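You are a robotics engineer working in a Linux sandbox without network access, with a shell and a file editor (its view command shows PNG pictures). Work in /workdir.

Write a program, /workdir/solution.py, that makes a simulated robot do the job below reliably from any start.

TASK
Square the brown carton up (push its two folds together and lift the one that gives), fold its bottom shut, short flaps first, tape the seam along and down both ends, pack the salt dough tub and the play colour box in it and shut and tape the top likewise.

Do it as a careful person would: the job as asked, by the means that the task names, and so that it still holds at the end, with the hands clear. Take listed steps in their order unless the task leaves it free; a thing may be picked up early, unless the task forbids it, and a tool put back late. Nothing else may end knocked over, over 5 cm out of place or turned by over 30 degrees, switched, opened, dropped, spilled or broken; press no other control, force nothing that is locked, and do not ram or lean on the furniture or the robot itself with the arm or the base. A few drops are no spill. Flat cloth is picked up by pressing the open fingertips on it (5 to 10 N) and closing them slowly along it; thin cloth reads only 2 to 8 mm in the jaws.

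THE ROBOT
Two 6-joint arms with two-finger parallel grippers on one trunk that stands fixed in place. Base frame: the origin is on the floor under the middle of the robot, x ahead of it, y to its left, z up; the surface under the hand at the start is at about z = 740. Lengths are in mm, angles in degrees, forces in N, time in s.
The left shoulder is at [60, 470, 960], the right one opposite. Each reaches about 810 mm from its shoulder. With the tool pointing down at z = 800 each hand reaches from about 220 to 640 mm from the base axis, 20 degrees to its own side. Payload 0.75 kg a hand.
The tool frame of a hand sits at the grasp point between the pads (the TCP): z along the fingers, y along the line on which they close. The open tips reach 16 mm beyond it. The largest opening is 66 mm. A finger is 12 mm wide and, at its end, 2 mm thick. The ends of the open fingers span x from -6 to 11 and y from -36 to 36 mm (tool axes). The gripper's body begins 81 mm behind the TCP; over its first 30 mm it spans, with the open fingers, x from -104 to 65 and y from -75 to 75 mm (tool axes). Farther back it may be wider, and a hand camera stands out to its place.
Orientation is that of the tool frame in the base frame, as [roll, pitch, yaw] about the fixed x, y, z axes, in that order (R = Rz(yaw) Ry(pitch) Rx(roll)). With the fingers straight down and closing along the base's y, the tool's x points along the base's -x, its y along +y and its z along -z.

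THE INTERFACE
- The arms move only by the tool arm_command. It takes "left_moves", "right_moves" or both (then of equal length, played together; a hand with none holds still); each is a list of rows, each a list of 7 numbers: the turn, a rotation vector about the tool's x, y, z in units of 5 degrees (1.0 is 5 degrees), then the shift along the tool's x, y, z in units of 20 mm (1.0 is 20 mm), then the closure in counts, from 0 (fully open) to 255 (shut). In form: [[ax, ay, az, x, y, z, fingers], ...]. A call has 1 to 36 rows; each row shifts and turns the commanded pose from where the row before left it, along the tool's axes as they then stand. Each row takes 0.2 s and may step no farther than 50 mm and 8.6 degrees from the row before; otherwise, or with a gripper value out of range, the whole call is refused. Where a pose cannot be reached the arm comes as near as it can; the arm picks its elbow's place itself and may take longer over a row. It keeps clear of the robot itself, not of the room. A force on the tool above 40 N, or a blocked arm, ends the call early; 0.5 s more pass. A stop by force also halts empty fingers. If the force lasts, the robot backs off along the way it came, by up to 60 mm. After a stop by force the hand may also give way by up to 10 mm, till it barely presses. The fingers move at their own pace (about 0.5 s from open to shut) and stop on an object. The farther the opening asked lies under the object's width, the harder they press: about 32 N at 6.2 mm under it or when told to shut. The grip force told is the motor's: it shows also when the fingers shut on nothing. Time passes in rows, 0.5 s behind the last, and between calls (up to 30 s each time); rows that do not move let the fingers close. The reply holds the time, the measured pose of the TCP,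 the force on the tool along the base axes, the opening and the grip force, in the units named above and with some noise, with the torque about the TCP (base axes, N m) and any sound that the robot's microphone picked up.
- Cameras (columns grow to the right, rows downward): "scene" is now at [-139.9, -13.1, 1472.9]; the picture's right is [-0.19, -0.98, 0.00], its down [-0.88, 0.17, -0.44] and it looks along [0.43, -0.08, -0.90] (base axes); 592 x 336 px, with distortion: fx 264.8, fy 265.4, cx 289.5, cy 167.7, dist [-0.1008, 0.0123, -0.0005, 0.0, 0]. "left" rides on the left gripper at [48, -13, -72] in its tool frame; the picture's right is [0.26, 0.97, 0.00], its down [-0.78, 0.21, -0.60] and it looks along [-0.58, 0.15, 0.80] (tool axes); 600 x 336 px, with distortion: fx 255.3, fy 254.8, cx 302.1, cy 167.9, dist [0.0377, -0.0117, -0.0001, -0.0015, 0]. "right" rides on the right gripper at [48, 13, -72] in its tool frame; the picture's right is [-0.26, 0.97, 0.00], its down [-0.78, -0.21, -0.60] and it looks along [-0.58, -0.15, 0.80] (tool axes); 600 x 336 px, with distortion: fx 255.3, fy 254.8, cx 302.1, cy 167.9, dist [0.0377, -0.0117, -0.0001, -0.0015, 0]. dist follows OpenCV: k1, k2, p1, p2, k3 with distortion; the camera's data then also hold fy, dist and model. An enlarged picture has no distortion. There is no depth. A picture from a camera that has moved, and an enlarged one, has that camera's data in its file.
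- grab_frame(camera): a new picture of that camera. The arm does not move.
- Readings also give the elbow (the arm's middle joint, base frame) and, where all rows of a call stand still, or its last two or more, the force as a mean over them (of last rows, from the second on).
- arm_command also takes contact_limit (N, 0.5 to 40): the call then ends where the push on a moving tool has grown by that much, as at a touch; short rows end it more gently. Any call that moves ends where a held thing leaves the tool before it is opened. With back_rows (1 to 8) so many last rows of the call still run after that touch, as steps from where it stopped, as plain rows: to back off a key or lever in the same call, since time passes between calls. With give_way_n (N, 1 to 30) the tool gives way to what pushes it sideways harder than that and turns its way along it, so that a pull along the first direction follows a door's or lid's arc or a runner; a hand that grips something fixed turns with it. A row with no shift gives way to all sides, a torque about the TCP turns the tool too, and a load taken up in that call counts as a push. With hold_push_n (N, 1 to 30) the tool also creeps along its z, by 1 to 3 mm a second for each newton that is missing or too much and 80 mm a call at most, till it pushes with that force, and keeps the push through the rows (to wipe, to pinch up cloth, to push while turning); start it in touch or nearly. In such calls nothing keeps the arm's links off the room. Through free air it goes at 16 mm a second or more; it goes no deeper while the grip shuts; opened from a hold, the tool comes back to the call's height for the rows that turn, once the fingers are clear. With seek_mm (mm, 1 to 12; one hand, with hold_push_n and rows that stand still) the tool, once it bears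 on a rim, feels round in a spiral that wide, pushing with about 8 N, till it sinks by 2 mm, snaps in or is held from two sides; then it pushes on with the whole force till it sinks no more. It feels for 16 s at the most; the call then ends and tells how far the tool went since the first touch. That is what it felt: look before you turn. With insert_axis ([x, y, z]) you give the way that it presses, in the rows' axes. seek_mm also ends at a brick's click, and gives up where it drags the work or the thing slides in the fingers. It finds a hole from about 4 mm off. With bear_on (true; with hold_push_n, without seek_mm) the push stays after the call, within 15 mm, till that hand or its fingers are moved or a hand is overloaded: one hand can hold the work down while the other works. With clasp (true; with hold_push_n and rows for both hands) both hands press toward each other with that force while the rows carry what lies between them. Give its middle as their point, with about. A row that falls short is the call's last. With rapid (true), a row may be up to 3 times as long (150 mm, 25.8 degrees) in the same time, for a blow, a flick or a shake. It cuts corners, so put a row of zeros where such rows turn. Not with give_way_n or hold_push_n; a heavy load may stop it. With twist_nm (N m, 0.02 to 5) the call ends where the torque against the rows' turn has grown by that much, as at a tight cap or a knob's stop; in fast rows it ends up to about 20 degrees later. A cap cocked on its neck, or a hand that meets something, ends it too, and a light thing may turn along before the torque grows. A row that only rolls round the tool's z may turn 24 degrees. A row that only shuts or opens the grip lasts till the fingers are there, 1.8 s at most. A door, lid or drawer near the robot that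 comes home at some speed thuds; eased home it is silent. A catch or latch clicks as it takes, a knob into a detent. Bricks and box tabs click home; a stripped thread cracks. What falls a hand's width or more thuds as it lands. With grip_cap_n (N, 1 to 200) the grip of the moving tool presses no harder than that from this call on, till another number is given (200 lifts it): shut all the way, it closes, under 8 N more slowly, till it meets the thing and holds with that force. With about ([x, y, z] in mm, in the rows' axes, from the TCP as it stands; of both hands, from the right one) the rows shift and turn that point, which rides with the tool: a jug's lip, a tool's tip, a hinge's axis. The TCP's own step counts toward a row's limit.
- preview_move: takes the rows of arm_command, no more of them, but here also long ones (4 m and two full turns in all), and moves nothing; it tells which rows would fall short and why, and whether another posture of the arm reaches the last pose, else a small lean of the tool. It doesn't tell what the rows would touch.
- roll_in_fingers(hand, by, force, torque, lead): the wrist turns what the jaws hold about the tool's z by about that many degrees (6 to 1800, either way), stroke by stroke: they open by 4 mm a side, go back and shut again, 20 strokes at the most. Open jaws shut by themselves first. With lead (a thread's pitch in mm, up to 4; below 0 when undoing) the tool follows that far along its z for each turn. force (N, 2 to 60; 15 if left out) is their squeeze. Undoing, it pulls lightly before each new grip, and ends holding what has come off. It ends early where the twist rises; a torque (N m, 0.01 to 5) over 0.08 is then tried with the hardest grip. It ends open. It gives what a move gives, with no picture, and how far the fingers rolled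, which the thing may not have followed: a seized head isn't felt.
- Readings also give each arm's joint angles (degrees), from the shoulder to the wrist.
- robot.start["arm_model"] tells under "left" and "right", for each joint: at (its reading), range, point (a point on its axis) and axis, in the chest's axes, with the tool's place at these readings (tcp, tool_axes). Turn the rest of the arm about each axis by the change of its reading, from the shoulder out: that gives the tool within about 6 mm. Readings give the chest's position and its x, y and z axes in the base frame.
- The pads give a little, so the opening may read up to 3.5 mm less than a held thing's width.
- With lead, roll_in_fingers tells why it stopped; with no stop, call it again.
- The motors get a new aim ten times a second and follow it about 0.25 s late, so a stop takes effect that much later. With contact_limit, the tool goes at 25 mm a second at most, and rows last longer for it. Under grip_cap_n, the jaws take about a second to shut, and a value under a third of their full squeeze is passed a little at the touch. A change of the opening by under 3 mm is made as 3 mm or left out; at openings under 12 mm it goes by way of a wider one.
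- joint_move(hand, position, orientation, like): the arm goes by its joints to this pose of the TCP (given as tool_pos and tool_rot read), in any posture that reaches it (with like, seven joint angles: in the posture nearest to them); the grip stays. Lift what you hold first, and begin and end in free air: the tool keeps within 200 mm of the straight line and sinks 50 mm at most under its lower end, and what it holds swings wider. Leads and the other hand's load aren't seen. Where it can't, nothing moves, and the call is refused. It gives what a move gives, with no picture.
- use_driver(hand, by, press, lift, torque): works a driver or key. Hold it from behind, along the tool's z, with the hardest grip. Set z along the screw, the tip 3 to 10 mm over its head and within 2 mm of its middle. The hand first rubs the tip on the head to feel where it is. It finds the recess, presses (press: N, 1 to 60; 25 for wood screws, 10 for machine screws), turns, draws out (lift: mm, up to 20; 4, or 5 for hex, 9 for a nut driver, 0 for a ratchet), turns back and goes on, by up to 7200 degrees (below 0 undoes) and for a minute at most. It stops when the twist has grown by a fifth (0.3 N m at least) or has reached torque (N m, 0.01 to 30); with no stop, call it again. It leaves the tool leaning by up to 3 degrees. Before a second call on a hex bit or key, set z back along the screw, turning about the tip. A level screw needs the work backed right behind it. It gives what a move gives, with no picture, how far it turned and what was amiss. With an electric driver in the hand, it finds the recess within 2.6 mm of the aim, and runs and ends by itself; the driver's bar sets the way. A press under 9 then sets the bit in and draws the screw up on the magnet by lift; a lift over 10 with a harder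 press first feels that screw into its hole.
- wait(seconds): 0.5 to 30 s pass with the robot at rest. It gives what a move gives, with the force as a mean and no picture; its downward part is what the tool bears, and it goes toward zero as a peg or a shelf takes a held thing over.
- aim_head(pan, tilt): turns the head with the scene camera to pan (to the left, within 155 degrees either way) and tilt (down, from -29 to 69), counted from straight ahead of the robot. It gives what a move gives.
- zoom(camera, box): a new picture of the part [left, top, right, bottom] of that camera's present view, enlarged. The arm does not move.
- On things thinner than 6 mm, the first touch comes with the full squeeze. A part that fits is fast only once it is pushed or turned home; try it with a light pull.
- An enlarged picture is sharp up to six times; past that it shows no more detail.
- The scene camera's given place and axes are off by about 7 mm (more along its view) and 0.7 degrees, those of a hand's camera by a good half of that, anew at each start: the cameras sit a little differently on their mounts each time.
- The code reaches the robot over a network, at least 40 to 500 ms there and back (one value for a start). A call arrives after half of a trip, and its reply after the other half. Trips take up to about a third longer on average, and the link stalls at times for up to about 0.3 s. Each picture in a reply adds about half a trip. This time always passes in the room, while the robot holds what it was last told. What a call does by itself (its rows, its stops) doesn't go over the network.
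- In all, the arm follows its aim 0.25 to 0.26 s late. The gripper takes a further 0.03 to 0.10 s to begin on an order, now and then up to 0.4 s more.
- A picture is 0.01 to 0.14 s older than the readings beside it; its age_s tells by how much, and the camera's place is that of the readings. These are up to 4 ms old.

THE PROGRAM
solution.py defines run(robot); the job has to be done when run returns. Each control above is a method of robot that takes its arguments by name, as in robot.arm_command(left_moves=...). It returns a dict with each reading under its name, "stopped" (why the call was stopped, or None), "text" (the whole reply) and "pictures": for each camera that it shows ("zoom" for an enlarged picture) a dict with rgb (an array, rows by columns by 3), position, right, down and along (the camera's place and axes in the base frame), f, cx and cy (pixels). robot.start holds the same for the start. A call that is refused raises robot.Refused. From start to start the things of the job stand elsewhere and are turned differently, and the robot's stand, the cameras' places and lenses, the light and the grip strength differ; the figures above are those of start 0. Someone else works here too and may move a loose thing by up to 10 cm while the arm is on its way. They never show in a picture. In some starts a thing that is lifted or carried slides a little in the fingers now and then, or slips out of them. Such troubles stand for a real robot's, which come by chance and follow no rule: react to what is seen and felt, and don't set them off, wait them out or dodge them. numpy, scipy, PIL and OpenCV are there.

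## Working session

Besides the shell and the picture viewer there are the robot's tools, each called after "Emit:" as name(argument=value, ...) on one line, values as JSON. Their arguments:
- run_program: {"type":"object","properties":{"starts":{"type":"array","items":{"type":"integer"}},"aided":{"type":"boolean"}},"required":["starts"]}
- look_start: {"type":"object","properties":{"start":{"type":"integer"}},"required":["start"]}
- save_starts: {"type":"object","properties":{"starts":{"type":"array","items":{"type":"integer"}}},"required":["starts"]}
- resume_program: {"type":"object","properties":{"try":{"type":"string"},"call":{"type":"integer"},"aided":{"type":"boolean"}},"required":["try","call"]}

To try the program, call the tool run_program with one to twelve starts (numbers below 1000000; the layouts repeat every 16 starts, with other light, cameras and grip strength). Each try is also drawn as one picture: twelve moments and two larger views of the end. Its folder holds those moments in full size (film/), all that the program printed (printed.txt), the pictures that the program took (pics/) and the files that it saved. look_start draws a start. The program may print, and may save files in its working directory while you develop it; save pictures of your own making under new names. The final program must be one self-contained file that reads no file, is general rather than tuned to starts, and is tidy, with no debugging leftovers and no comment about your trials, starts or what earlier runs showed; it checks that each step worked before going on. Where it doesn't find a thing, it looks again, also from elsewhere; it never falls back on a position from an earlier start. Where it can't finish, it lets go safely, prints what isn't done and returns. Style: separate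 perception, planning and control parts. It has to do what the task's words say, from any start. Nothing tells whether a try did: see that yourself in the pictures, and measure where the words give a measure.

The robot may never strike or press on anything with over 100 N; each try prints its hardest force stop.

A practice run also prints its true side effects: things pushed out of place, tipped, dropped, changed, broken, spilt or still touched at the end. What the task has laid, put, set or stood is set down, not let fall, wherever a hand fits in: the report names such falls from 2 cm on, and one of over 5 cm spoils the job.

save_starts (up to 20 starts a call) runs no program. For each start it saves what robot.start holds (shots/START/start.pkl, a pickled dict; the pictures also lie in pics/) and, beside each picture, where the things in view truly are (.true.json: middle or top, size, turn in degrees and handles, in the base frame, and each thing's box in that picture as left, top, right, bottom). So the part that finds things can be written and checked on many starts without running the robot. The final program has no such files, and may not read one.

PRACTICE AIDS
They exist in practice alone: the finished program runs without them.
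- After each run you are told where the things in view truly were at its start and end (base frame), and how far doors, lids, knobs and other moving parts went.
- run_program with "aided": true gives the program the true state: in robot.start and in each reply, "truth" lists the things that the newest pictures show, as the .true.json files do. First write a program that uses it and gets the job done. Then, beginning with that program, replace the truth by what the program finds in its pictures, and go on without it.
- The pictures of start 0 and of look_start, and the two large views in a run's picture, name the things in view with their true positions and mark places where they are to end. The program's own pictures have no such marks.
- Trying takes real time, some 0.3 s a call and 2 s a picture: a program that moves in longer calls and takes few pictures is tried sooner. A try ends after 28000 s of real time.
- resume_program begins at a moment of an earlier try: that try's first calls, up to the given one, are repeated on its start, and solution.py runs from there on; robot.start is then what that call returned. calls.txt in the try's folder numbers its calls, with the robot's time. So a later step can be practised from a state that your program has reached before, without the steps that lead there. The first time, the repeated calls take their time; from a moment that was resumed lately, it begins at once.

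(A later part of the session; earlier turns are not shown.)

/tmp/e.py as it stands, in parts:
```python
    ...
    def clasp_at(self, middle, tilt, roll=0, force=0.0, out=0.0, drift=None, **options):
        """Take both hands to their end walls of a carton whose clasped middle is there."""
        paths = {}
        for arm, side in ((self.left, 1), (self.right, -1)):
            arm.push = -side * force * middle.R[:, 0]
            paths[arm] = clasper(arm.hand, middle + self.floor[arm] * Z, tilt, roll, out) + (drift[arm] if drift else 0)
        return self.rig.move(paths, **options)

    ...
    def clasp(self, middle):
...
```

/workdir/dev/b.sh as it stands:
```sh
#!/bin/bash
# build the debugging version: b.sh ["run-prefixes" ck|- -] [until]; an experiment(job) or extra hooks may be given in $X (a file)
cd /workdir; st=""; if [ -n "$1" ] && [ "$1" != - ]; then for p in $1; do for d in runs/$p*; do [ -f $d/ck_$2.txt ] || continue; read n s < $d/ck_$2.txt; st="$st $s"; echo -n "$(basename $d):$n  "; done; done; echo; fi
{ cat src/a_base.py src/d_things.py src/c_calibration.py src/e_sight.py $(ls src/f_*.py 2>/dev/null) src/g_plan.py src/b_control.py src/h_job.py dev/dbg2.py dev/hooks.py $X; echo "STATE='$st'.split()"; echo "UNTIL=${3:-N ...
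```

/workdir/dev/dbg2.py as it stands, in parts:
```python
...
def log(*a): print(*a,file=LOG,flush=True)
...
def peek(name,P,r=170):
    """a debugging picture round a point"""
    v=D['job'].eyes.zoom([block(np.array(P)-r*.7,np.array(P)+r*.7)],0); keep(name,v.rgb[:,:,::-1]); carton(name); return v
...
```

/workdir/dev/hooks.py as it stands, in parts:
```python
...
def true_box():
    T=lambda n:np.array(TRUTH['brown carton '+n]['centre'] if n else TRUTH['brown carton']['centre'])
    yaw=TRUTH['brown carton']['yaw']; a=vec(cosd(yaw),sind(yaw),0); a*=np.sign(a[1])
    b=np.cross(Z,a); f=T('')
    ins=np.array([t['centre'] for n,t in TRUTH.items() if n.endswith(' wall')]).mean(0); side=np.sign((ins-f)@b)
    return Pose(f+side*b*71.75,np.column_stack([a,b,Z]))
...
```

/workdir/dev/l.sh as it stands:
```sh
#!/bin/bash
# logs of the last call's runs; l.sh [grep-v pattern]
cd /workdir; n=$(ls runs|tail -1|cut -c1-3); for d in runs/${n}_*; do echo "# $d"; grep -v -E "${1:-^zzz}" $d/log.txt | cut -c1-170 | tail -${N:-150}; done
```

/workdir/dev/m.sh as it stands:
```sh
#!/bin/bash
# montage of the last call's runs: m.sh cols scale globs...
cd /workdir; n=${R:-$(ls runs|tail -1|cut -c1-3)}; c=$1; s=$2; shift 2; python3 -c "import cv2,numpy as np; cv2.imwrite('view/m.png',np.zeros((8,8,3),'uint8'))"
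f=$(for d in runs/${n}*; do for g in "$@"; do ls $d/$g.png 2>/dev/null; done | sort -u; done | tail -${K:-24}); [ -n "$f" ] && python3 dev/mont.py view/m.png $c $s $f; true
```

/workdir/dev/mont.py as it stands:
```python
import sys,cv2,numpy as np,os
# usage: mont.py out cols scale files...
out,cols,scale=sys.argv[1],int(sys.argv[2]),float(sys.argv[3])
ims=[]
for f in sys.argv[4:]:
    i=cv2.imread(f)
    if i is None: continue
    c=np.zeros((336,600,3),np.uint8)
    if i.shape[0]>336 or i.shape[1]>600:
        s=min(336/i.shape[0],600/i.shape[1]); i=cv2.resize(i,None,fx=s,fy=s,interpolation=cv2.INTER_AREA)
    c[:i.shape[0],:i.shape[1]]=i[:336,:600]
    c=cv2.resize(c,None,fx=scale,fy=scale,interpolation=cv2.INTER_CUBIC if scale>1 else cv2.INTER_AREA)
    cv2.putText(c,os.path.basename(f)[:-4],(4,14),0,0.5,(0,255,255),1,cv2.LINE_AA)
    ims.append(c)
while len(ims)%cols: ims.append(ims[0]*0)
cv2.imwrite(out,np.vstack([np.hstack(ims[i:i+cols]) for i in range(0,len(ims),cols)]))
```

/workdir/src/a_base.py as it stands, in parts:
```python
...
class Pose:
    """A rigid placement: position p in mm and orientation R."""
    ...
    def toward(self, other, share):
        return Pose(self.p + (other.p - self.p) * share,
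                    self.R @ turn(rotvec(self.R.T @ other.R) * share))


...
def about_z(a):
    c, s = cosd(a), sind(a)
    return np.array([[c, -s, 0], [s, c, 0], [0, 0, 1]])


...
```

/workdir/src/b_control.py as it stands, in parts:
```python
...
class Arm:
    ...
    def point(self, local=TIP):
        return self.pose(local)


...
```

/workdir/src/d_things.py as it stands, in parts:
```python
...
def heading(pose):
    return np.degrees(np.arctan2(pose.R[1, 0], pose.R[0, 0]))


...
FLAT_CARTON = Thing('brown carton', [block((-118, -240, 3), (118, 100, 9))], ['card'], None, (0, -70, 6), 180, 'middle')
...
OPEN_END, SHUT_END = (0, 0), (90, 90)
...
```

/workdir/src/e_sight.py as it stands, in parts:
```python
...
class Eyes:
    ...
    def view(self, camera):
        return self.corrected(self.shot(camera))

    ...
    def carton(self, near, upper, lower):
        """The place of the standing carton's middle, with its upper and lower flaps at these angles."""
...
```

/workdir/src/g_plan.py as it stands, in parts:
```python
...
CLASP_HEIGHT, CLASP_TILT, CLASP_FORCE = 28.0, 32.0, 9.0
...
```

```bash
cd /workdir; dev/l.sh 'heard: rip'; dev/m.sh 3 0.8 '*taped' '*carton' '*packed' '*crash'
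```

```text
# runs/101_start0
   317 fit carton [ 340.8 -115.5  136.8    6.2] ('true', array([ 348.8, -114.4,  859. ,  136. ]))
   T  ([299.0, -166.0, 859.0], -44.0, 90) bbf=90 btf=1 fbf=90 ftf=1 lbf=90 lw=88 rbf=90
319 :1653 L[245 -27 851] e[-1 -1 1] F[0 -1 4] R[436 -205 852] e[0 -1 4] F[2 0 3] [349 -114 859 136] bbf=90 fbf=90 lbf=90 lw=88 rbf=90
320 :1653 L[257 -36 835] e[0 0 5] F[-3 8 3] R[424 -196 832] e[-1 -1 4] F[2 1 3] [349 -114 859 136] bbf=90 fbf=90 lbf=90 lw=88 rbf=90
324 :1653 L[262 -42 829] e[0 0 -1] F[-4 10 2] R[418 -188 830] e[-2 2 2] F[12 4 -3] [347 -110 859 140] bbf=90 fbf=90 lbf=90 lw=88 rbf=90
325 :1653 L[262 -42 829] e[1 -1 -2] F[-5 6 2] R[418 -188 830] e[-2 2 1] F[14 2 -3] [347 -110 859 140] bbf=90 fbf=90 lbf=90 lw=88 rbf=90
326 :1653 L[263 -41 829] e[1 0 -2] F[-9 14 0] R[418 -188 830] e[-2 2 1] F[16 0 -3] [347 -110 859 140] bbf=90 fbf=90 lbf=90 lw=88 rbf=90
327 :1653 L[265 -42 850] e[3 -1 0] F[-5 4 -6] R[420 -188 849] e[0 1 1] F[5 -5 -6] [349 -112 859 140] bbf=90 fbf=90 lbf=90 lw=88 rbf=90
328 :1653 L[281 -22 858] e[3 1 -2] F[-1 -6 -3] R[400 -199 857] e[-2 2 0] F[12 -1 -2] [343 -110 859 129] bbf=90 fbf=90 lbf=90 lw=88 rbf=90
329 :1653 L[300 -10 872] e[3 -1 0] F[3 -4 -3] R[382 -207 867] e[-2 1 -1] F[12 -1 -3] [340 -108 859 117] bbf=90 fbf=90 lbf=90 lw=88 rbf=90
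330 :1653 L[318 -2 884] e[1 -3 3] F[-7 12 2] R[362 -209 879] e[-1 1 0] F[9 -4 -2] [342 -103 859 105] bbf=90 fbf=90 lbf=90 lw=88 rbf=90
331 :1653 L[340 4 888] e[0 -4 -1] F[-6 13 0] R[341 -208 888] e[-1 1 -1] F[8 -3 -3] [339 -98 859 93] bbf=90 fbf=90 lbf=90 lw=88 rbf=90
332 :1653 L[340 27 898] e[0 -2 -2] F[7 -1 -2] R[340 -185 897] e[-2 2 -2] F[1 -4 4] [339 -75 859 93] bbf=90 fbf=90 lbf=90 lw=88 rbf=90
333 :1653 L[338 43 908] e[-4 -3 -3] F[5 -1 -1] R[339 -162 909] e[-4 4 -1] F[1 -2 4] [338 -57 859 93] bbf=90 fbf=90 lbf=90 lw=88 rbf=90 tilt89
334 :1653 L[336 57 921] e[-8 -8 -3] F[0 -2 3] R[335 -135 920] e[-10 10 0] F[-2 -2 3] [345 -42 859 94] bbf=90 fbf=90 lbf=90 lw=88 rbf=90
335 :1653 L[339 75 938] e[-10 -8 -5] F[0 -1 4] R[340 -113 939] e[-11 11 1] F[-5 -4 3] [345 -42 859 94] bbf=90 fbf=90 lbf=90 lw=88 rbf=90
336 :1653 L[343 72 941] e[-9 -10 -3] F[-2 0 2] R[346 -113 946] e[-7 12 8] F[-3 0 8] [345 -42 859 94] bbf=90 fbf=90 lbf=90 lw=88 rbf=90
337 :1653 L[344 72 940] e[-10 -10 -2] F[-4 2 3] R[358 -116 957] e[5 8 25] F[3 0 16] [336 -42 858 94] bbf=90 fbf=90 ftf=8 lbf=90 lw=88 rbf=90
338 :1653 L[345 74 938] e[-10 -10 -2] F[-3 2 3] R[361 -120 953] e[15 3 34] F[10 -1 27] [317 -41 855 94] bbf=90 fbf=90 ftf=20 lbf=90 lw=88 rbf=90 tilt89
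339 :1653 L[344 76 934] e[-11 -10 -5] F[-1 -1 3] R[358 -121 947] e[22 1 40] F[12 0 30] [295 -36 855 93] bbf=90 fbf=90 ftf=21 lbf=90 lw=88 rbf=90
340 :1653 L[342 78 932] e[-12 -9 -7] F[4 -3 -6] R[351 -119 936] e[24 1 38] F[14 1 29] [265 -36 855 95] bbf=90 fbf=90 ftf=6 lbf=90 lw=88 rbf=90
341 :1653 L[343 79 938] e[-11 -9 -3] F[5 -3 -6] R[335 -119 917] e[14 1 21] F[10 0 15] [247 -34 854 90] bbf=90 fbf=90 ftf=6 lbf=90 lw=88 rbf=90 rtf=-5 tilt89
342 :1653 L[345 94 921] e[-9 -9 -1] F[5 -4 -5] R[336 -107 913] e[9 2 23] F[-1 -9 12] [247 -24 854 90] bbf=90 fbf=90 ftf=6 lbf=90 lw=88 rbf=90 rtf=-5 tilt89
343 :1653 L[348 107 913] e[-6 -10 1] F[-1 1 -7] R[327 -83 909] e[-5 17 27] F[-4 -1 10] [247 -11 854 90] bbf=90 fbf=90 ftf=6 lbf=90 lw=88 rbf=90 rtf=-5 tilt89
344 :1653 L[346 117 905] e[-6 -11 3] F[0 2 -5] R[339 -73 909] e[-4 21 35] F[-2 -3 14] [247 -11 854 90] bbf=90 fbf=90 ftf=6 lbf=90 lw=88 rbf=90 rtf=-5 tilt89
345 :1653 L[347 128 897] e[-4 -11 3] F[0 0 -6] R[345 -62 909] e[-1 24 47] F[-10 -15 31] [248 -11 857 90] bbf=90 fbf=90 ftf=6 lbf=90 lw=88 rbf=90
   ! 346 clasp_at:1653 stopped in row 3 (right hand): the force on the tool passed its limit at 42 N (the readings are from after the stop); the commande
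346 :1653 L[343 127 889] e[0 0 0] F[-1 0 -5] R[349 -62 911] e[0 0 0] F[-2 -3 2] [253 -11 854 90] bbf=90 fbf=90 ftf=6 lbf=90 lw=88 rbf=90 tilt88
   ! 347 clasp_at:1653 stopped in row 8 (right hand): the force on the tool passed its limit at 41 N (the readings are from after the stop); the commande
347 :1653 L[338 126 859] e[0 0 0] F[0 0 -4] R[351 -55 912] e[0 0 0] F[-2 -3 4] [255 -5 854 90] bbf=90 fbf=90 ftf=6 lbf=90 lw=88 rbf=90 tilt88
   ! 348 clasp_at:1653 stopped in row 9 (right hand): the force on the tool passed its limit at 40 N (the readings are from after the stop); the commande
348 :1653 L[334 126 837] e[0 0 0] F[0 2 -3] R[351 -50 906] e[0 0 0] F[1 0 1] [248 0 854 90] bbf=90 fbf=90 ftf=6 lbf=90 lw=88 rbf=90 tilt89
   ! 349 clasp_at:1653 stopped in row 8 (right hand): the force on the tool passed its limit at 40 N (the readings are from after the stop); the commande
349 :1653 L[332 126 825] e[0 0 0] F[2 -2 0] R[353 -49 906] e[0 0 0] F[0 -1 1] [249 1 854 90] bbf=90 fbf=90 ftf=6 lbf=90 lw=88 rbf=90 tilt89
   ! 350 clasp_at:1653 stopped in row 4 (right hand): the force on the tool passed its limit at 47 N (the readings are from after the stop); the commande
350 :1653 L[341 132 820] e[0 0 0] F[2 -2 -1] R[355 -48 905] e[0 0 0] F[1 -1 2] [250 2 854 90] bbf=90 fbf=90 ftf=6 lbf=90 lw=88 rbf=90 tilt88
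   ! 351 clasp_at:1653 stopped in row 18 (right hand): the force on the tool passed its limit at 41 N (the readings are from after the stop); the command
351 :1653 L[344 152 821] e[0 0 0] F[0 2 -2] R[354 -50 905] e[0 0 0] F[1 1 2] [249 1 854 90] bbf=90 fbf=90 ftf=6 lbf=90 lw=88 rbf=90 tilt88
352 :1653 L[346 187 944] e[1 0 1] F[0 -1 -5] R[345 -126 943] e[0 1 2] F[4 3 -4] [249 0 853 90] bbf=90 fbf=90 ftf=6 lbf=90 lw=88 rbf=90 tilt88
   357 fit carton [236.   -2.5  91.2  11.2] ('true', array([248.8,   0. , 853. ,  90. ]))
   T  ([177.0, 0.0, 853.0], -90.0, 88) bbf=90 btf=1 fbf=90 ftf=6 lbf=90 ltf=1 lw=88 rbf=90
== ck 9 call 358 t=641
   359 see tub S [351.6 253.3   0. ]  err [-1.4 -0.7 -0. ]
   361 see tub H [350.6 251.7   0. ]  err [-2.4 -2.3 -0. ]
367 :1708 L[253 -121 179] e[1 -1 1] F[0 0 -8] [249 0 853 90] bbf=90 btf=-8 fbf=90 ftf=6 lbf=90 lw=88 rbf=90 tilt88
   368 fit carton [236.3  -2.4  88.5   1. ] ('true', array([248.8,   0. , 853. ,  90. ]))
   T  ([177.0, 0.0, 853.0], -90.0, 88) bbf=90 btf=-8 fbf=90 ftf=6 lbf=90 ltf=1 lw=88 rbf=90
369 :1711 L[43 -29 195] e[-2 -2 2] F[14 3 -6] [249 0 853 90] bbf=90 btf=-8 fbf=90 ftf=6 lbf=90 lw=88 rbf=90 tilt88
   ! 370 pack:1712 stopped in row 9 (left hand): the force on the tool passed its limit at 42 N (the readings are from after the stop); the commanded
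370 :1712 L[39 -29 126] e[0 0 0] F[-6 0 4] [249 -1 853 90] bbf=90 btf=-8 fbf=90 ftf=6 lbf=90 lw=88 rbf=90 tilt88
   ! 371 set_down:1288 stopped in row 5 (left hand): the force on the tool passed its limit at 50 N (the readings are from after the stop); the commanded
371 :1288 L[34 -31 125] e[0 0 0] F[-5 -1 4] [251 -7 854 90] bbf=90 btf=-8 fbf=90 ftf=6 lbf=90 lw=88 rbf=90 rtf=3 tilt88
374 :1716 L[34 -31 278] e[0 0 -2] F[16 3 -7] [254 -12 854 90] bbf=90 btf=-8 fbf=90 ftf=6 lbf=90 lw=88 rbf=90 rtf=3 tilt88
   T packed ([182.0, -12.0, 854.0], -90.0, 88) bbf=90 btf=-8 fbf=90 ftf=6 lbf=90 ltf=-2 lw=88 rbf=90 rtf=3
   in carton (array([ 37. , -18.2,  84. ]), -135.0, 2)
== ck 10 call 379 t=681
   380 see box S [462.5 240.4 135.8]  err [-4.5 -1.6 -0.2]
   382 see box H [461.7 240.8 136.6]  err [-5.3 -1.2  0.6]
388 :1708 L[234 -234 169] e[-1 0 1] F[0 -1 -6] [254 -12 854 90] bbf=90 btf=-8 fbf=90 ftf=6 lbf=90 lw=88 rbf=90 rtf=3 tilt88
   389 fit carton [242.1 -14.8  89.5   3.5] ('true', array([253.8, -12. , 854. ,  90. ]))
   T  ([182.0, -12.0, 854.0], -90.0, 88) bbf=90 btf=-8 fbf=90 ftf=6 lbf=90 ltf=-2 lw=88 rbf=90 rtf=3
390 :1711 L[-21 -37 176] e[0 1 -1] F[14 3 -4] [253 -12 854 90] bbf=90 btf=-8 fbf=90 ftf=6 lbf=90 lw=88 rbf=90 tilt88
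   ! 391 pack:1712 stopped in row 9 (left hand): the force on the tool passed its limit at 47 N (the readings are from after the stop); the commanded
391 :1712 L[-33 -46 136] e[0 0 0] F[4 1 -1] [259 -19 854 88] bbf=90 btf=-8 fbf=90 ftf=6 lbf=90 lw=88 rbf=90 tilt88
   ! 392 set_down:1288 stopped in row 5 (left hand): the force on the tool passed its limit at 50 N (the readings are from after the stop); the commanded
392 :1288 L[-37 -49 135] e[0 0 0] F[4 1 1] [259 -21 854 88] bbf=90 btf=-8 fbf=90 ftf=6 lbf=90 lw=88 rbf=90 rtf=3 tilt88
395 :1716 L[-35 -47 281] e[0 1 -9] F[14 5 -6] [259 -20 854 88] bbf=90 btf=-8 fbf=90 ftf=6 lbf=90 lw=88 rbf=90 tilt88
   T packed ([187.0, -17.0, 854.0], -92.0, 88) bbf=90 btf=-8 fbf=90 ftf=6 lbf=90 ltf=-2 lw=88 rbf=90 rtf=1
   in carton (array([-18.1, -10.9,  77. ]), 179.0, 2)
== ck 11 call 400 t=722
   401 fit carton [246.9 -19.8  87.9   0.7] ('true', array([258.7, -19.5, 854. ,  88. ]))
   T  ([187.0, -17.0, 854.0], -92.0, 88) bbf=90 btf=-8 fbf=90 ftf=6 lbf=90 ltf=-2 lw=88 rbf=90 rtf=1
403 :1653 L[116 -11 45] e[3 2 -2] F[1 0 3] R[-149 -10 45] e[-1 -1 -1] F[0 -2 2] [259 -20 854 88] bbf=90 btf=-8 fbf=90 ftf=6 lbf=90 lw=88 rbf=90 tilt88
404 :1653 L[99 -15 28] e[1 -2 1] F[5 4 4] R[-130 -12 29] e[3 -2 4] F[-8 2 7] [259 -15 854 88] bbf=90 btf=-8 fbf=90 ftf=6 lbf=90 lw=88 rbf=90 tilt88
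408 :1653 L[95 -11 25] e[3 2 -3] F[11 4 2] R[-125 -11 28] e[0 -1 3] F[-11 4 17] [259 -14 854 88] bbf=90 btf=-8 fbf=90 ftf=6 lbf=90 lw=88 rbf=90 rtf=-3 tilt88
409 :1653 L[93 -11 25] e[2 2 -2] F[12 3 4] R[-124 -12 29] e[2 -2 3] F[-11 3 10] [259 -15 854 88] bbf=90 btf=-8 fbf=90 ftf=6 lbf=90 lw=88 rbf=90 tilt88
410 :1653 L[92 -10 25] e[1 2 -2] F[15 4 2] R[-123 -11 29] e[2 -2 3] F[-13 2 12] [259 -16 854 88] bbf=90 btf=-8 fbf=90 ftf=6 lbf=90 lw=88 rbf=90 tilt88
411 :1653 L[87 -5 37] e[-4 8 -1] F[6 1 -5] R[-127 -9 31] e[-1 1 -4] F[2 -4 -5] [256 -19 854 90] bbf=90 btf=-8 fbf=90 ftf=6 lbf=90 lw=88 rbf=90 rtf=3 tilt88
412 :1653 L[62 -35 37] e[-6 8 0] F[9 5 2] R[-153 -31 30] e[-3 6 -8] F[0 1 -4] [255 -43 854 90] bbf=90 btf=-8 fbf=90 ftf=6 lbf=90 lw=88 rbf=90 rtf=3 tilt88
413 :1653 L[36 -61 38] e[-8 11 0] F[8 6 2] R[-175 -58 34] e[-1 9 -7] F[-4 6 1] [254 -69 854 91] bbf=90 btf=-8 fbf=90 ftf=6 lbf=90 lw=88 rbf=90 rtf=3 tilt88
414 :1653 L[10 -90 37] e[-8 11 0] F[7 5 2] R[-200 -86 32] e[-2 10 -10] F[-5 6 1] [257 -92 854 87] bbf=90 btf=-8 fbf=90 ftf=6 lbf=90 lw=88 rbf=90 rtf=3 tilt88
415 :1653 L[-14 -116 37] e[-7 12 0] F[12 7 1] R[-224 -113 36] e[-1 11 -8] F[-6 7 1] [255 -111 854 85] bbf=90 btf=-8 fbf=90 ftf=6 lbf=90 lw=88 rbf=90 rtf=3 tilt88
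416 :1653 L[-17 -97 40] e[-8 10 3] F[-6 -7 -4] R[-217 -131 35] e[5 17 -8] F[-2 8 2] [262 -123 854 81] bbf=90 btf=-8 fbf=90 ftf=6 lbf=90 lw=88 rbf=90 tilt88
417 :1653 L[-23 -82 39] e[-6 3 3] F[-8 -6 -5] R[-210 -155 34] e[7 18 -9] F[-2 8 2] [255 -138 854 85] bbf=90 btf=-8 fbf=90 ftf=6 lbf=90 lw=88 rbf=90 rtf=3 tilt88
418 :1653 L[-34 -67 40] e[-3 -4 5] F[10 3 2] R[-198 -173 34] e[9 20 -10] F[-4 8 1] [251 -162 853 88] bbf=90 btf=-8 fbf=90 ftf=6 lbf=90 lw=88 rbf=90 rtf=3 tilt88
419 :1653 L[-47 -54 37] e[2 -11 4] F[10 2 2] R[-186 -190 35] e[7 19 -10] F[-4 9 2] [248 -185 853 90] bbf=90 btf=-8 fbf=90 ftf=6 lbf=90 lw=88 rbf=90 rtf=3 tilt88
420 :1653 L[-50 -52 31] e[2 -13 4] F[10 3 4] R[-187 -187 29] e[6 20 -11] F[0 -2 2] [247 -189 853 90] bbf=90 btf=-8 fbf=90 ftf=6 lbf=90 lw=88 rbf=90 rtf=3 tilt88
421 :1653 L[-54 -50 27] e[1 -13 5] F[4 0 2] R[-185 -186 23] e[7 20 -11] F[1 -3 4] [247 -193 853 90] bbf=90 btf=-8 fbf=90 ftf=6 lbf=90 lw=88 rbf=90 rtf=3 tilt88
422 :1653 L[-57 -44 25] e[-2 -8 5] F[1 -1 3] R[-192 -191 23] e[0 15 -11] F[-1 4 1] [247 -195 853 90] bbf=90 btf=-8 fbf=90 ftf=6 lbf=90 lw=88 rbf=90 rtf=3 tilt88
423 :1653 L[-42 -19 23] e[0 4 -2] F[-10 -3 -4] R[-213 -216 29] e[-9 3 -10] F[-5 11 2] [247 -194 853 90] bbf=90 btf=-8 fbf=90 ftf=6 lbf=90 lw=88 rbf=90 tilt88
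424 :1653 L[-15 -1 155] e[-1 4 0] F[-1 -1 -4] R[-233 -227 143] e[-8 1 -10] F[0 0 -4] [247 -194 853 90] bbf=90 btf=-8 fbf=90 ftf=6 lbf=90 lw=88 rbf=90 tilt88
   428 fit carton [ 210.3 -191.8  192.    12.5] ('true', array([ 246.8, -194. ,  853. ,   90. ]))
   T  ([175.0, -194.0, 853.0], -90.0, 88) bbf=90 btf=-8 fbf=90 ftf=6 lbf=90 ltf=-1 lw=88 rbf=90 rtf=2
== ck 12 call 429 t=770
DONE 769.8
```

View /workdir/view/m.png

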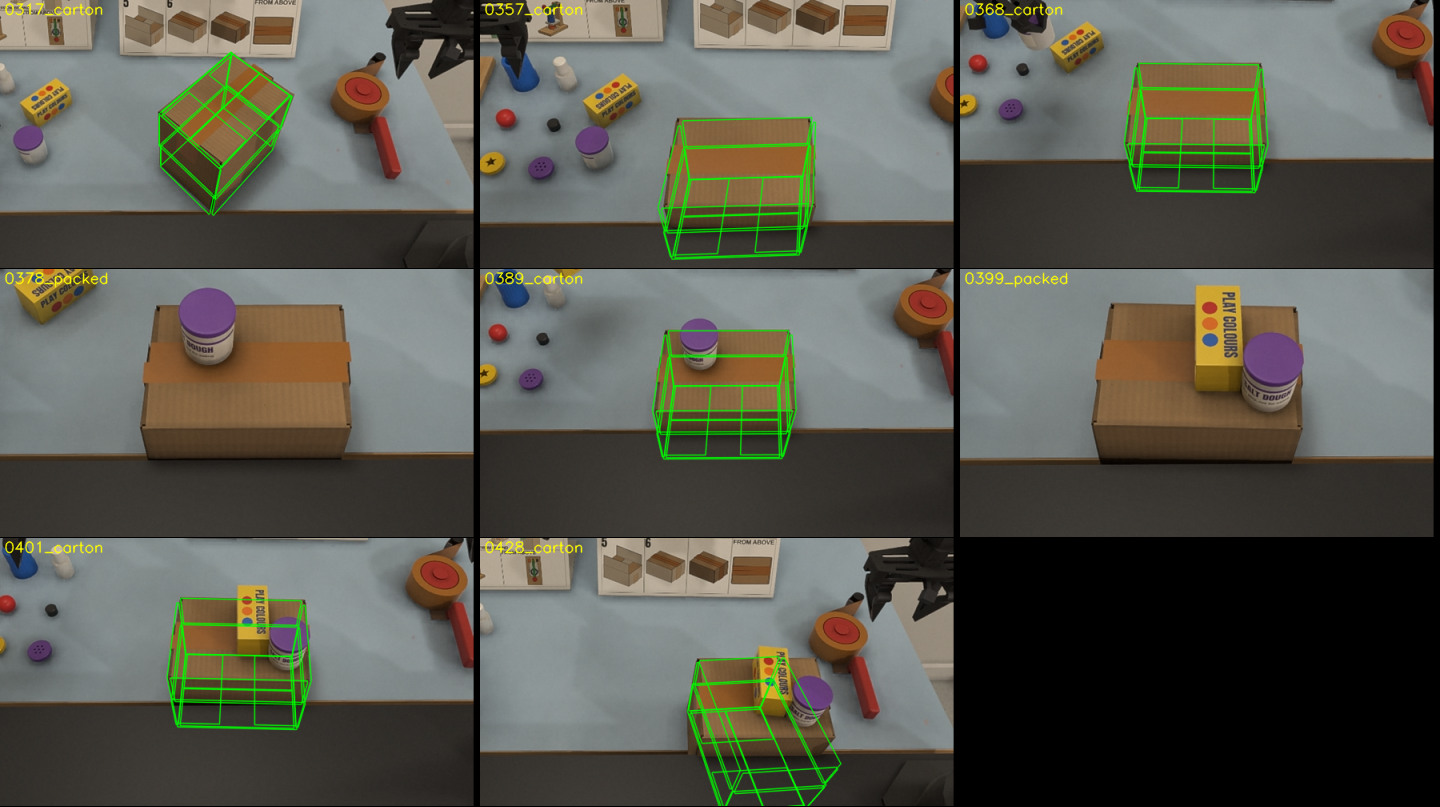

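```bash
cd /workdir; sed -n '8,48p' runs/099_start0/log.txt | cut -c1-130; R=099 dev/m.sh 4 0.6 '*_f'
```

```text
345 t32 r0 f9 e[-2 0 -3] F[9 1 -6] e[2 -2 -4] F[-8 2 -5]
346 t32 r0 f9 e[-1 0 -6] F[-4 4 -3] e[3 -1 -4] F[-9 -11 -2]
347 t32 r0 f9 e[-2 3 -3] F[-3 0 -3] e[2 1 -5] F[-6 -10 -3] walls [99. 12. 8.] [-105. 6. 8.]
349 t32 r0 f9 e[-6 7 -1] F[12 5 1] e[-1 0 -5] F[-4 -9 -3]
350 t32 r0 f9 e[-11 9 -2] F[11 7 2] e[-6 -2 -8] F[-1 -9 -2]
351 t46 r0 f9 e[-9 9 -3] F[-1 -8 -4] e[-6 -5 -7] F[-4 -1 4] walls [95. -10. -3.] [-109. -14. -3.]
353 t61 r0 f9 e[-10 9 -3] F[4 -1 4] e[-8 -11 -8] F[-6 -1 3]
354 t76 r0 f9 e[-8 7 -3] F[6 -1 3] e[-10 -17 -9] F[-11 5 4]
355 t90 r0 f9 e[-8 5 -4] F[6 -1 2] e[-12 -21 -13] F[-11 5 3] walls [94. -13. -13.] [-109. -20. -21.]
357 t90 r20 f9 e[-7 3 -4] F[12 7 3] e[-12 -21 -12] F[-10 5 3]
358 t90 r40 f9 e[-7 0 -2] F[10 2 2] e[-12 -21 -12] F[-12 5 5]
359 t90 r60 f9 e[-7 1 -2] F[10 5 2] e[-11 -20 -12] F[-9 6 4] walls [94. -2. -16.] [-109. -15. -9.]
361 t90 r80 f9 e[-7 1 0] F[12 5 4] e[-11 -21 -12] F[-9 3 4]
362 t90 r100 f9 e[-8 1 0] F[10 5 5] e[-12 -21 -12] F[-8 4 3]
363 t90 r120 f9 e[-8 -1 2] F[7 0 1] e[-11 -21 -14] F[-7 1 -1] walls [91. 7. -3.] [-110. -25. -3.]
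365 t90 r140 f9 e[-8 -3 3] F[6 -1 3] e[-11 -19 -16] F[-8 0 -2]
366 t90 r160 f9 e[-6 -5 1] F[7 -4 2] e[-12 -16 -17] F[-10 -1 0]
367 t90 r180 f9 e[-3 -5 -1] F[9 -2 1] e[-12 -14 -18] F[-10 -2 -3] walls [95. -1. 8.] [-106. -28. -10.]
369 t78 r180 f9 e[-5 -3 1] F[5 -7 -6] e[-11 -11 -18] F[-10 4 -8]
370 t65 r180 f9 e[-11 10 -2] F[3 -5 -7] e[-12 -13 -15] F[-7 1 -6]
371 t52 r180 f9 e[-12 10 -1] F[7 0 -7] e[-11 -7 -17] F[-7 0 -6] walls [92. 10. -15.] [-112. 12. -16.]
373 t40 r180 f9 e[-14 11 -3] F[5 0 -6] e[-13 -2 -19] F[-11 5 2]
374 t40 r180 f9 e[-15 13 -6] F[6 1 3] e[-13 -3 -20] F[-2 -3 4]
375 t40 r180 f3 e[-14 15 -6] F[-2 -4 -5] e[-13 -2 -20] F[5 -6 -4]
376 t40 r180 f0 e[-11 11 -6] F[-5 -6 -5] e[-18 -6 -18] F[6 -6 -5]
377 t40 r180 f0 e[-7 6 -7] F[-1 0 -4] e[3 2 -14] F[1 1 -6]
   380 fit carton [356.2  15.7  89.6   2.6] ('true', array([335.3,  18.3, 833. ,  89. ]))
   T  ([407.0, 17.0, 833.0], -91.0, 90) bbf=52 btf=1 fbf=52 ftf=1 lbf=87 lw=90 rbf=88 rtf=1
== ck 9 call 381 t=649
22
DONE 709.9
```

View /workdir/view/m.png

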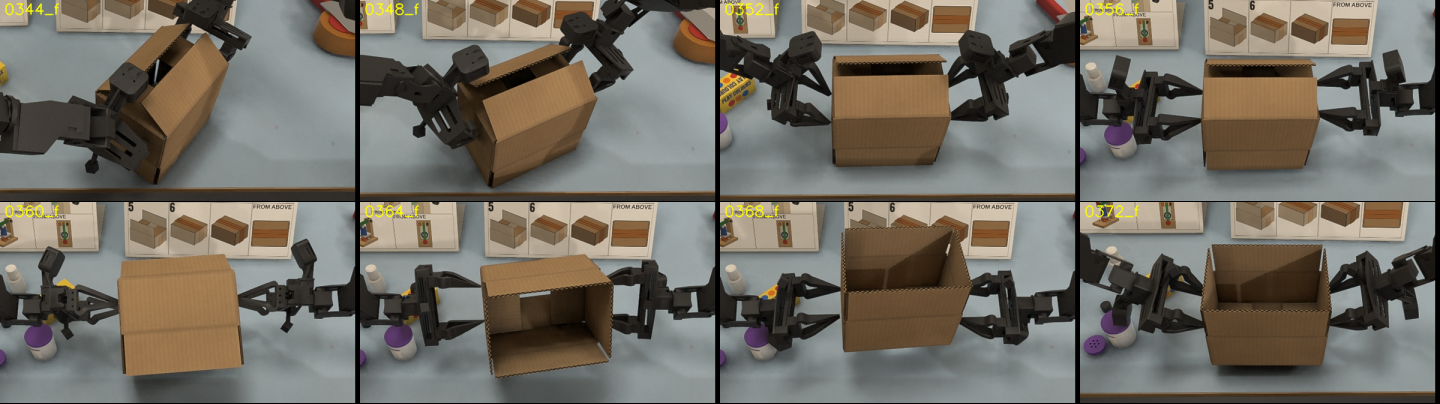

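```bash
cd /workdir; cat > /tmp/x.py <<'E'
def experiment(job):
    rig,R,L=job.rig,job.right,job.left
    job.places.pop(FLAT_CARTON,None)
    job.carton=job.eyes.carton(job.carton,SHUT_END,OPEN_END)
    start=job.carton-CLASP_HEIGHT*Z
    job.clasp(start)
    turned=Pose((350,-90,start.p[2]),about_z(90))
    for s in (.25,.5,.75,1): job.clasp_at(start.toward(turned,s),32,0,9,step=10,spin=5)
    def st(tag):
        job.eyes.view('scene'); B=true_box()
        log(tag,B.p.round(),round(heading(B)),TRUTH['brown carton']['tilt'],*[f"{a.point().round()} F{a.force.round()}" for a in (L,R)])
    st('turned')
    for roll in (0,180):
        if roll:
            job.clasp_at(turned,75,0,0,out=25); job.clasp_at(turned+90*Z,75,0,0,out=25)
            for r in (60,120,180): job.clasp_at(turned+90*Z,75,r,0,out=25)
            job.clasp_at(turned+90*Z,35,180,0,out=25); turned=turned+30*Z; job.clasp_at(turned,35,180,0,out=25); job.clasp_at(turned,35,180,0,out=7)
            for f in (2,5,9): job.clasp_at(turned,35,180,f,step=3)
        for tilt in ((42,52,62,72) if not roll else (35,45,55,65)):
            job.clasp_at(turned,tilt,roll,9,step=10,spin=5); st(f'r{roll} t{tilt} down')
            job.clasp_at(turned+18*Z,tilt,roll,9,step=6); st(f'r{roll} t{tilt} up  ')
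            job.clasp_at(turned,tilt,roll,9,step=6)
    peek('end',turned.p,200)
E
X=/tmp/x.py dev/b.sh 100 8
```

```text
100_start0:316  
```

Emit:
resume_program(try="100_start0", call=316, aided=true)

```text
start 0: the program ran to its end; ended at 654 s after 65 calls; force stops 0; side effects: parcel right is still touched; parcel left is still touched; picture: runs/102_start0/film.png
truly, at the start (base frame, mm): brown carton middle [472.0, -96.0, 742.0], turned -92.0 degrees; salt dough tub middle [300.0, 72.0, 771.0], turned 142.0 degrees; brown carton inside top [430.0, -95.0, 813.0], turned -92.0 degrees; play colour box middle [466.0, 128.0, 765.0], turned -179.0 degrees; brown carton back bottom flap middle [384.0, -233.0, 751.0], turned to 0.0 degrees (shut 90.0, open 0.0); brown carton front bottom flap middle [388.0, -93.0, 742.0], turned to 0.0 degrees (shut 90.0, open 0.0); brown carton left bottom flap middle [393.0, -63.0, 748.0], turned to 0.0 degrees (shut 90.0, open 0.0); brown carton back wall middle [468.0, -236.0, 751.0], turned to 178.0 degrees (shut 90.0, open 0.0); brown carton left wall middle [473.0, -66.0, 748.0], turned to 2.0 degrees (shut 90.0, open 0.0); noodle die middle [328.0, 350.0, 747.0], turned 90.0 degrees; pin cap middle [423.0, 350.0, 749.0], turned 90.0 degrees; brown carton back top flap middle [551.0, -238.0, 751.0], turned to 0.0 degrees (shut 90.0, open 0.0); brown carton left top flap middle [552.0, -68.0, 748.0], turned to 0.0 degrees (shut 90.0, open 0.0); brown carton front top flap middle [555.0, -98.0, 742.0], turned to 0.0 degrees (shut 90.0, open 0.0); press piston middle [528.0, 345.0, 777.0], turned 90.0 degrees; red tape gun middle [436.0, -430.0, 769.0], turned 5.0 degrees
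truly, at the end (base frame, mm): brown carton middle [224.0, -91.0, 859.0], turned -87.0 degrees; salt dough tub middle [353.0, 254.0, 771.0], turned 163.0 degrees; brown carton inside top [295.0, -87.0, 901.0], turned -87.0 degrees; play colour box middle [467.0, 242.0, 765.0], turned 136.0 degrees; brown carton right wall middle [302.0, -192.0, 860.0], turned to 87.6 degrees (shut 90.0, open 0.0); brown carton left wall middle [290.0, 12.0, 859.0], turned to 87.6 degrees (shut 90.0, open 0.0); brown carton right bottom flap middle [301.0, -156.0, 904.0], turned to 90.3 degrees (shut 90.0, open 0.0); brown carton right top flap middle [302.0, -192.0, 780.0], turned to -0.0 degrees (shut 90.0, open 0.0); brown carton left bottom flap middle [290.0, -24.0, 903.0], turned to 89.7 degrees (shut 90.0, open 0.0); brown carton left top flap middle [290.0, 11.0, 779.0], turned to 0.0 degrees (shut 90.0, open 0.0); brown carton back wall middle [368.0, -89.0, 860.0], turned to 92.4 degrees (shut 90.0, open 0.0); brown carton back bottom flap middle [332.0, -90.0, 908.0], turned to 89.9 degrees (shut 90.0, open 0.0); brown carton back top flap middle [368.0, -89.0, 776.0], turned to 0.0 degrees (shut 90.0, open 0.0); brown carton front bottom flap middle [259.0, -89.0, 907.0], turned to 90.0 degrees (shut 90.0, open 0.0); brown carton front top flap middle [225.0, -92.0, 775.0], turned to 1.0 degrees (shut 90.0, open 0.0); red tape gun middle [439.0, -436.0, 769.0], turned -4.0 degrees
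truly, parts that move: brown carton back bottom flap turns from 90 (shut) to 0 (open) degrees: 0 at the start, 0 to 90.4 on the way, 89.9 at the end; brown carton front bottom flap turns from 90 (shut) to 0 (open) degrees: 0 at the start, 0 to 90.3 on the way, 90 at the end; brown carton left bottom flap turns from 90 (shut) to 0 (open) degrees: 0 at the start, 0 to 90 on the way, 89.7 at the end; brown carton back wall turns from 90 (shut) to 0 (open) degrees: 178 at the start, 92.4 to 178 on the way, 92.4 at the end; brown carton left wall turns from 90 (shut) to 0 (open) degrees: 2 at the start, 2 to 87.6 on the way, 87.6 at the end; brown carton back top flap turns from 90 (shut) to 0 (open) degrees: 0 at the start, 0 to 0 on the way, 0 at the end; brown carton left top flap turns from 90 (shut) to 0 (open) degrees: 0 at the start, 0 to 0 on the way, 0 at the end; brown carton front top flap turns from 90 (shut) to 0 (open) degrees: 0 at the start, 0 to 1 on the way, 1 at the end
```

```bash
cd /workdir; dev/l.sh 'heard: rip'
```

```text
# runs/102_start0
   317 fit carton [ 342.8 -116.6  137.1    5.3] ('true', array([ 348.8, -114.4,  859. ,  136. ]))
   T  ([299.0, -166.0, 859.0], -44.0, 90) bbf=90 btf=1 fbf=90 ftf=1 lbf=90 lw=88 rbf=90
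turned [297. -87. 859.] 94 90 [345.  15. 828.] F[-6. 11.  2.] [ 348. -196.  830.] F[ 8. -2. -3.]
r0 t42 down [295. -85. 859.] 92 90 [345.  16. 826.] F[ 7. -2. -4.] [ 346. -194.  827.] F[ 1. -4.  3.]
r0 t42 up   [295. -87. 859.] 92 90 [347.  15. 845.] F[-2.  6. -6.] [ 348. -195.  846.] F[-2. -4. -7.]
r0 t52 down [294. -86. 859.] 93 90 [344.  14. 823.] F[1. 5. 4.] [ 346. -195.  826.] F[-0. -4.  3.]
r0 t52 up   [295. -86. 859.] 93 90 [343.  15. 842.] F[-0.  4. -5.] [ 344. -195.  843.] F[-1. -3. -7.]
r0 t62 down [296. -86. 859.] 93 90 [344.  15. 824.] F[1. 4. 4.] [ 347. -194.  825.] F[ 3. -4.  2.]
r0 t62 up   [296. -86. 859.] 93 90 [344.  15. 841.] F[ 4.  1. -6.] [ 348. -194.  845.] F[ 6. -3. -6.]
r0 t72 down [295. -86. 859.] 93 90 [345.  15. 822.] F[1. 6. 3.] [ 350. -194.  825.] F[-5. -8.  5.]
r0 t72 up   [296. -87. 859.] 93 90 [346.  14. 840.] F[ 4.  3. -8.] [ 347. -194.  842.] F[ 5. -6. -7.]
r180 t35 down [296. -87. 859.] 93 90 [347.  20. 854.] F[-4. 12.  3.] [ 352. -201.  855.] F[ -6. -10.   0.]
r180 t35 up   [296. -88. 859.] 93 90 [347.  19. 872.] F[ 0.  7. -6.] [ 350. -202.  873.] F[-0. -8. -6.]
r180 t45 down [295. -86. 859.] 93 89 [345.  19. 848.] F[ 4.  1. -2.] [ 348. -199.  852.] F[ 2. -5.  3.]
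r180 t45 up   [296. -87. 859.] 94 90 [346.  20. 870.] F[-2.  7. -5.] [ 351. -200.  871.] F[-1. -6. -6.]
r180 t55 down [296. -87. 859.] 94 90 [346.  18. 849.] F[1. 6. 4.] [ 348. -199.  851.] F[ 2. -5.  3.]
r180 t55 up   [296. -86. 859.] 94 90 [347.  19. 868.] F[-1.  8. -6.] [ 349. -199.  870.] F[-2. -7. -6.]
r180 t65 down [296. -88. 859.] 93 90 [345.  17. 847.] F[1. 6. 3.] [ 346. -198.  849.] F[ 3. -6.  3.]
r180 t65 up   [296. -88. 859.] 93 90 [345.  17. 866.] F[ 6.  2. -6.] [ 346. -198.  868.] F[ 4. -5. -7.]
   T end ([224.0, -91.0, 859.0], -87.0, 90) bbf=90 btf=1 fbf=90 ftf=1 lbf=90 lw=88 rbf=90
DONE 652.9
```

```bash
cd /workdir; cat > /tmp/x.py <<'E'
def experiment(job):
    rig,R,L=job.rig,job.right,job.left
    job.places.pop(FLAT_CARTON,None)
    job.carton=job.eyes.carton(job.carton,SHUT_END,OPEN_END)
    start=job.carton-CLASP_HEIGHT*Z
    def st(tag):
        job.eyes.view('scene'); B=true_box()
        log(tag,B.p.round(),round(heading(B)),TRUTH['brown carton']['tilt'],*[f"{a.point().round()} F{a.force.round()}" for a in (L,R)],'lw',TRUTH['brown carton left wall']['now'] if 'brown carton left wall' in TRUTH else '')
    job.clasp(start); st('clasped')
    turned=Pose((350,-90,start.p[2]),about_z(90))
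    for s in (.25,.5,.75,1): job.clasp_at(start.toward(turned,s),32,0,9,step=10,spin=5); st('turn')
    for tilt in (32,60,88):
        for f in (9,16,24):
            job.clasp_at(turned,tilt,0,f,step=10,spin=5)
            job.clasp_at(turned+18*Z,tilt,0,f,step=6); st(f't{tilt} f{f} up  ')
            job.clasp_at(turned,tilt,0,f,step=6)
        job.clasp_at(turned,tilt,0,9,step=6)
    peek('end',turned.p,200)
E
X=/tmp/x.py dev/b.sh 100 8
```

```text
100_start0:316  
```

Emit:
resume_program(try="100_start0", call=316, aided=true)

```text
start 0: the program ran to its end; ended at 640 s after 59 calls; force stops 0; side effects: parcel right is still touched; parcel left is still touched; picture: runs/103_start0/film.png
truly, at the start (base frame, mm): brown carton middle [472.0, -96.0, 742.0], turned -92.0 degrees; salt dough tub middle [300.0, 72.0, 771.0], turned 142.0 degrees; brown carton inside top [430.0, -95.0, 813.0], turned -92.0 degrees; play colour box middle [466.0, 128.0, 765.0], turned -179.0 degrees; brown carton back bottom flap middle [384.0, -233.0, 751.0], turned to 0.0 degrees (shut 90.0, open 0.0); brown carton front bottom flap middle [388.0, -93.0, 742.0], turned to 0.0 degrees (shut 90.0, open 0.0); brown carton left bottom flap middle [393.0, -63.0, 748.0], turned to 0.0 degrees (shut 90.0, open 0.0); brown carton back wall middle [468.0, -236.0, 751.0], turned to 178.0 degrees (shut 90.0, open 0.0); brown carton left wall middle [473.0, -66.0, 748.0], turned to 2.0 degrees (shut 90.0, open 0.0); noodle die middle [328.0, 350.0, 747.0], turned 90.0 degrees; pin cap middle [423.0, 350.0, 749.0], turned 90.0 degrees; brown carton back top flap middle [551.0, -238.0, 751.0], turned to 0.0 degrees (shut 90.0, open 0.0); brown carton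 left top flap middle [552.0, -68.0, 748.0], turned to 0.0 degrees (shut 90.0, open 0.0); brown carton front top flap middle [555.0, -98.0, 742.0], turned to 0.0 degrees (shut 90.0, open 0.0); press piston middle [528.0, 345.0, 777.0], turned 90.0 degrees; red tape gun middle [436.0, -430.0, 769.0], turned 5.0 degrees
truly, at the end (base frame, mm): brown carton middle [242.0, -93.0, 863.0], turned -85.0 degrees; salt dough tub middle [353.0, 254.0, 771.0], turned 163.0 degrees; brown carton inside top [313.0, -86.0, 906.0], turned -85.0 degrees; play colour box middle [467.0, 242.0, 765.0], turned 136.0 degrees; brown carton right wall middle [322.0, -191.0, 865.0], turned to 87.5 degrees (shut 90.0, open 0.0); brown carton left wall middle [306.0, 12.0, 863.0], turned to 87.5 degrees (shut 90.0, open 0.0); brown carton right top flap middle [322.0, -192.0, 785.0], turned to -0.0 degrees (shut 90.0, open 0.0); brown carton left top flap middle [306.0, 11.0, 783.0], turned to 0.0 degrees (shut 90.0, open 0.0); brown carton right bottom flap middle [320.0, -155.0, 909.0], turned to 90.3 degrees (shut 90.0, open 0.0); brown carton left bottom flap middle [307.0, -23.0, 907.0], turned to 89.7 degrees (shut 90.0, open 0.0); brown carton back wall middle [385.0, -87.0, 865.0], turned to 92.5 degrees (shut 90.0, open 0.0); brown carton back top flap middle [387.0, -88.0, 781.0], turned to -0.9 degrees (shut 90.0, open 0.0); brown carton back bottom flap middle [349.0, -89.0, 912.0], turned to 89.9 degrees (shut 90.0, open 0.0); brown carton front bottom flap middle [277.0, -89.0, 912.0], turned to 90.0 degrees (shut 90.0, open 0.0); brown carton front top flap middle [243.0, -94.0, 779.0], turned to 1.1 degrees (shut 90.0, open 0.0); red tape gun middle [439.0, -436.0, 769.0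], turned -4.0 degrees
truly, parts that move: brown carton back bottom flap turns from 90 (shut) to 0 (open) degrees: 0 at the start, 0 to 90.4 on the way, 89.9 at the end; brown carton front bottom flap turns from 90 (shut) to 0 (open) degrees: 0 at the start, 0 to 90.3 on the way, 90 at the end; brown carton left bottom flap turns from 90 (shut) to 0 (open) degrees: 0 at the start, 0 to 90 on the way, 89.7 at the end; brown carton back wall turns from 90 (shut) to 0 (open) degrees: 178 at the start, 92.4 to 178 on the way, 92.5 at the end; brown carton left wall turns from 90 (shut) to 0 (open) degrees: 2 at the start, 2 to 87.6 on the way, 87.5 at the end; brown carton back top flap turns from 90 (shut) to 0 (open) degrees: 0 at the start, -0.9 to 0 on the way, -0.9 at the end; brown carton left top flap turns from 90 (shut) to 0 (open) degrees: 0 at the start, 0 to 0 on the way, 0 at the end; brown carton front top flap turns from 90 (shut) to 0 (open) degrees: 0 at the start, 0 to 1.1 on the way, 1.1 at the end
```

```bash
cd /workdir; dev/l.sh 'heard: rip'; python3 dev/mont.py view/m.png 4 0.6 runs/102_start0/film/0[0-5]*.png runs/102_start0/*end.png runs/103_start0/*end.png
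```

```text
# runs/103_start0
   317 fit carton [ 342.8 -116.6  137.1    5.3] ('true', array([ 348.8, -114.4,  859. ,  136. ]))
   T  ([299.0, -166.0, 859.0], -44.0, 90) bbf=90 btf=1 fbf=90 ftf=1 lbf=90 lw=88 rbf=90
clasped [ 349. -113.  859.] 140 90 [265. -44. 829.] F[-9. 14.  0.] [ 421. -189.  830.] F[ 8. -3. -4.] lw 87.6
turn [ 340. -113.  859.] 129 90 [284. -22. 830.] F[ 1. -5. -5.] [ 406. -196.  829.] F[13.  0. -2.] lw 87.6
turn [ 333. -108.  859.] 117 90 [305.  -6. 830.] F[ 3. -5. -4.] [ 389. -201.  829.] F[11. -2. -3.] lw 87.6
turn [329. -98. 859.] 105 90 [325.   7. 831.] F[-8. 12.  2.] [ 369. -201.  830.] F[ 9. -3. -4.] lw 87.6
turn [318. -88. 859.] 94 90 [346.  14. 829.] F[-7. 10.  3.] [ 348. -197.  830.] F[ 8. -2. -3.] lw 87.6
t32 f9 up   [318. -87. 859.] 94 90 [347.  15. 846.] F[-1.  6. -7.] [ 348. -196.  847.] F[ 0. -7. -6.] lw 87.6
t32 f16 up   [318. -86. 859.] 95 90 [342.  16. 846.] F[-1. 11. -6.] [ 346. -193.  846.] F[ -0. -12.  -7.] lw 87.6
t32 f24 up   [315. -87. 867.] 96 85 [342.  14. 843.] F[ 0. 15. -6.] [ 346. -194.  845.] F[  1. -18.  -7.] lw 87.6
t60 f9 up   [316. -87. 859.] 94 90 [343.  15. 843.] F[ 5. -2. -7.] [ 347. -195.  844.] F[ 3. -2. -7.] lw 87.6
t60 f16 up   [317. -88. 859.] 94 90 [343.  14. 842.] F[ 6.  6. -7.] [ 347. -194.  845.] F[ 6. -9. -6.] lw 87.6
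t60 f24 up   [313. -87. 859.] 95 90 [340.  13. 841.] F[ 7. 11. -7.] [ 346. -194.  842.] F[  7. -16.  -7.] lw 87.6
t88 f9 up   [313. -86. 882.] 93 90 [347.  14. 846.] F[ 5.  3. -9.] [ 349. -194.  851.] F[ 4. -5. -9.] lw 87.6
t88 f16 up   [314. -86. 880.] 93 90 [346.  13. 844.] F[ 6.  9. -9.] [ 350. -193.  850.] F[  4. -13.  -8.] lw 87.6
t88 f24 up   [311. -87. 880.] 94 90 [342.  12. 843.] F[  5.  18. -12.] [ 349. -194.  852.] F[  5. -22.  -8.] lw 87.6
   T end ([242.0, -93.0, 863.0], -85.0, 90) bbf=90 btf=1 fbf=90 ftf=1 lbf=90 lw=88 rbf=90
DONE 639.3
```

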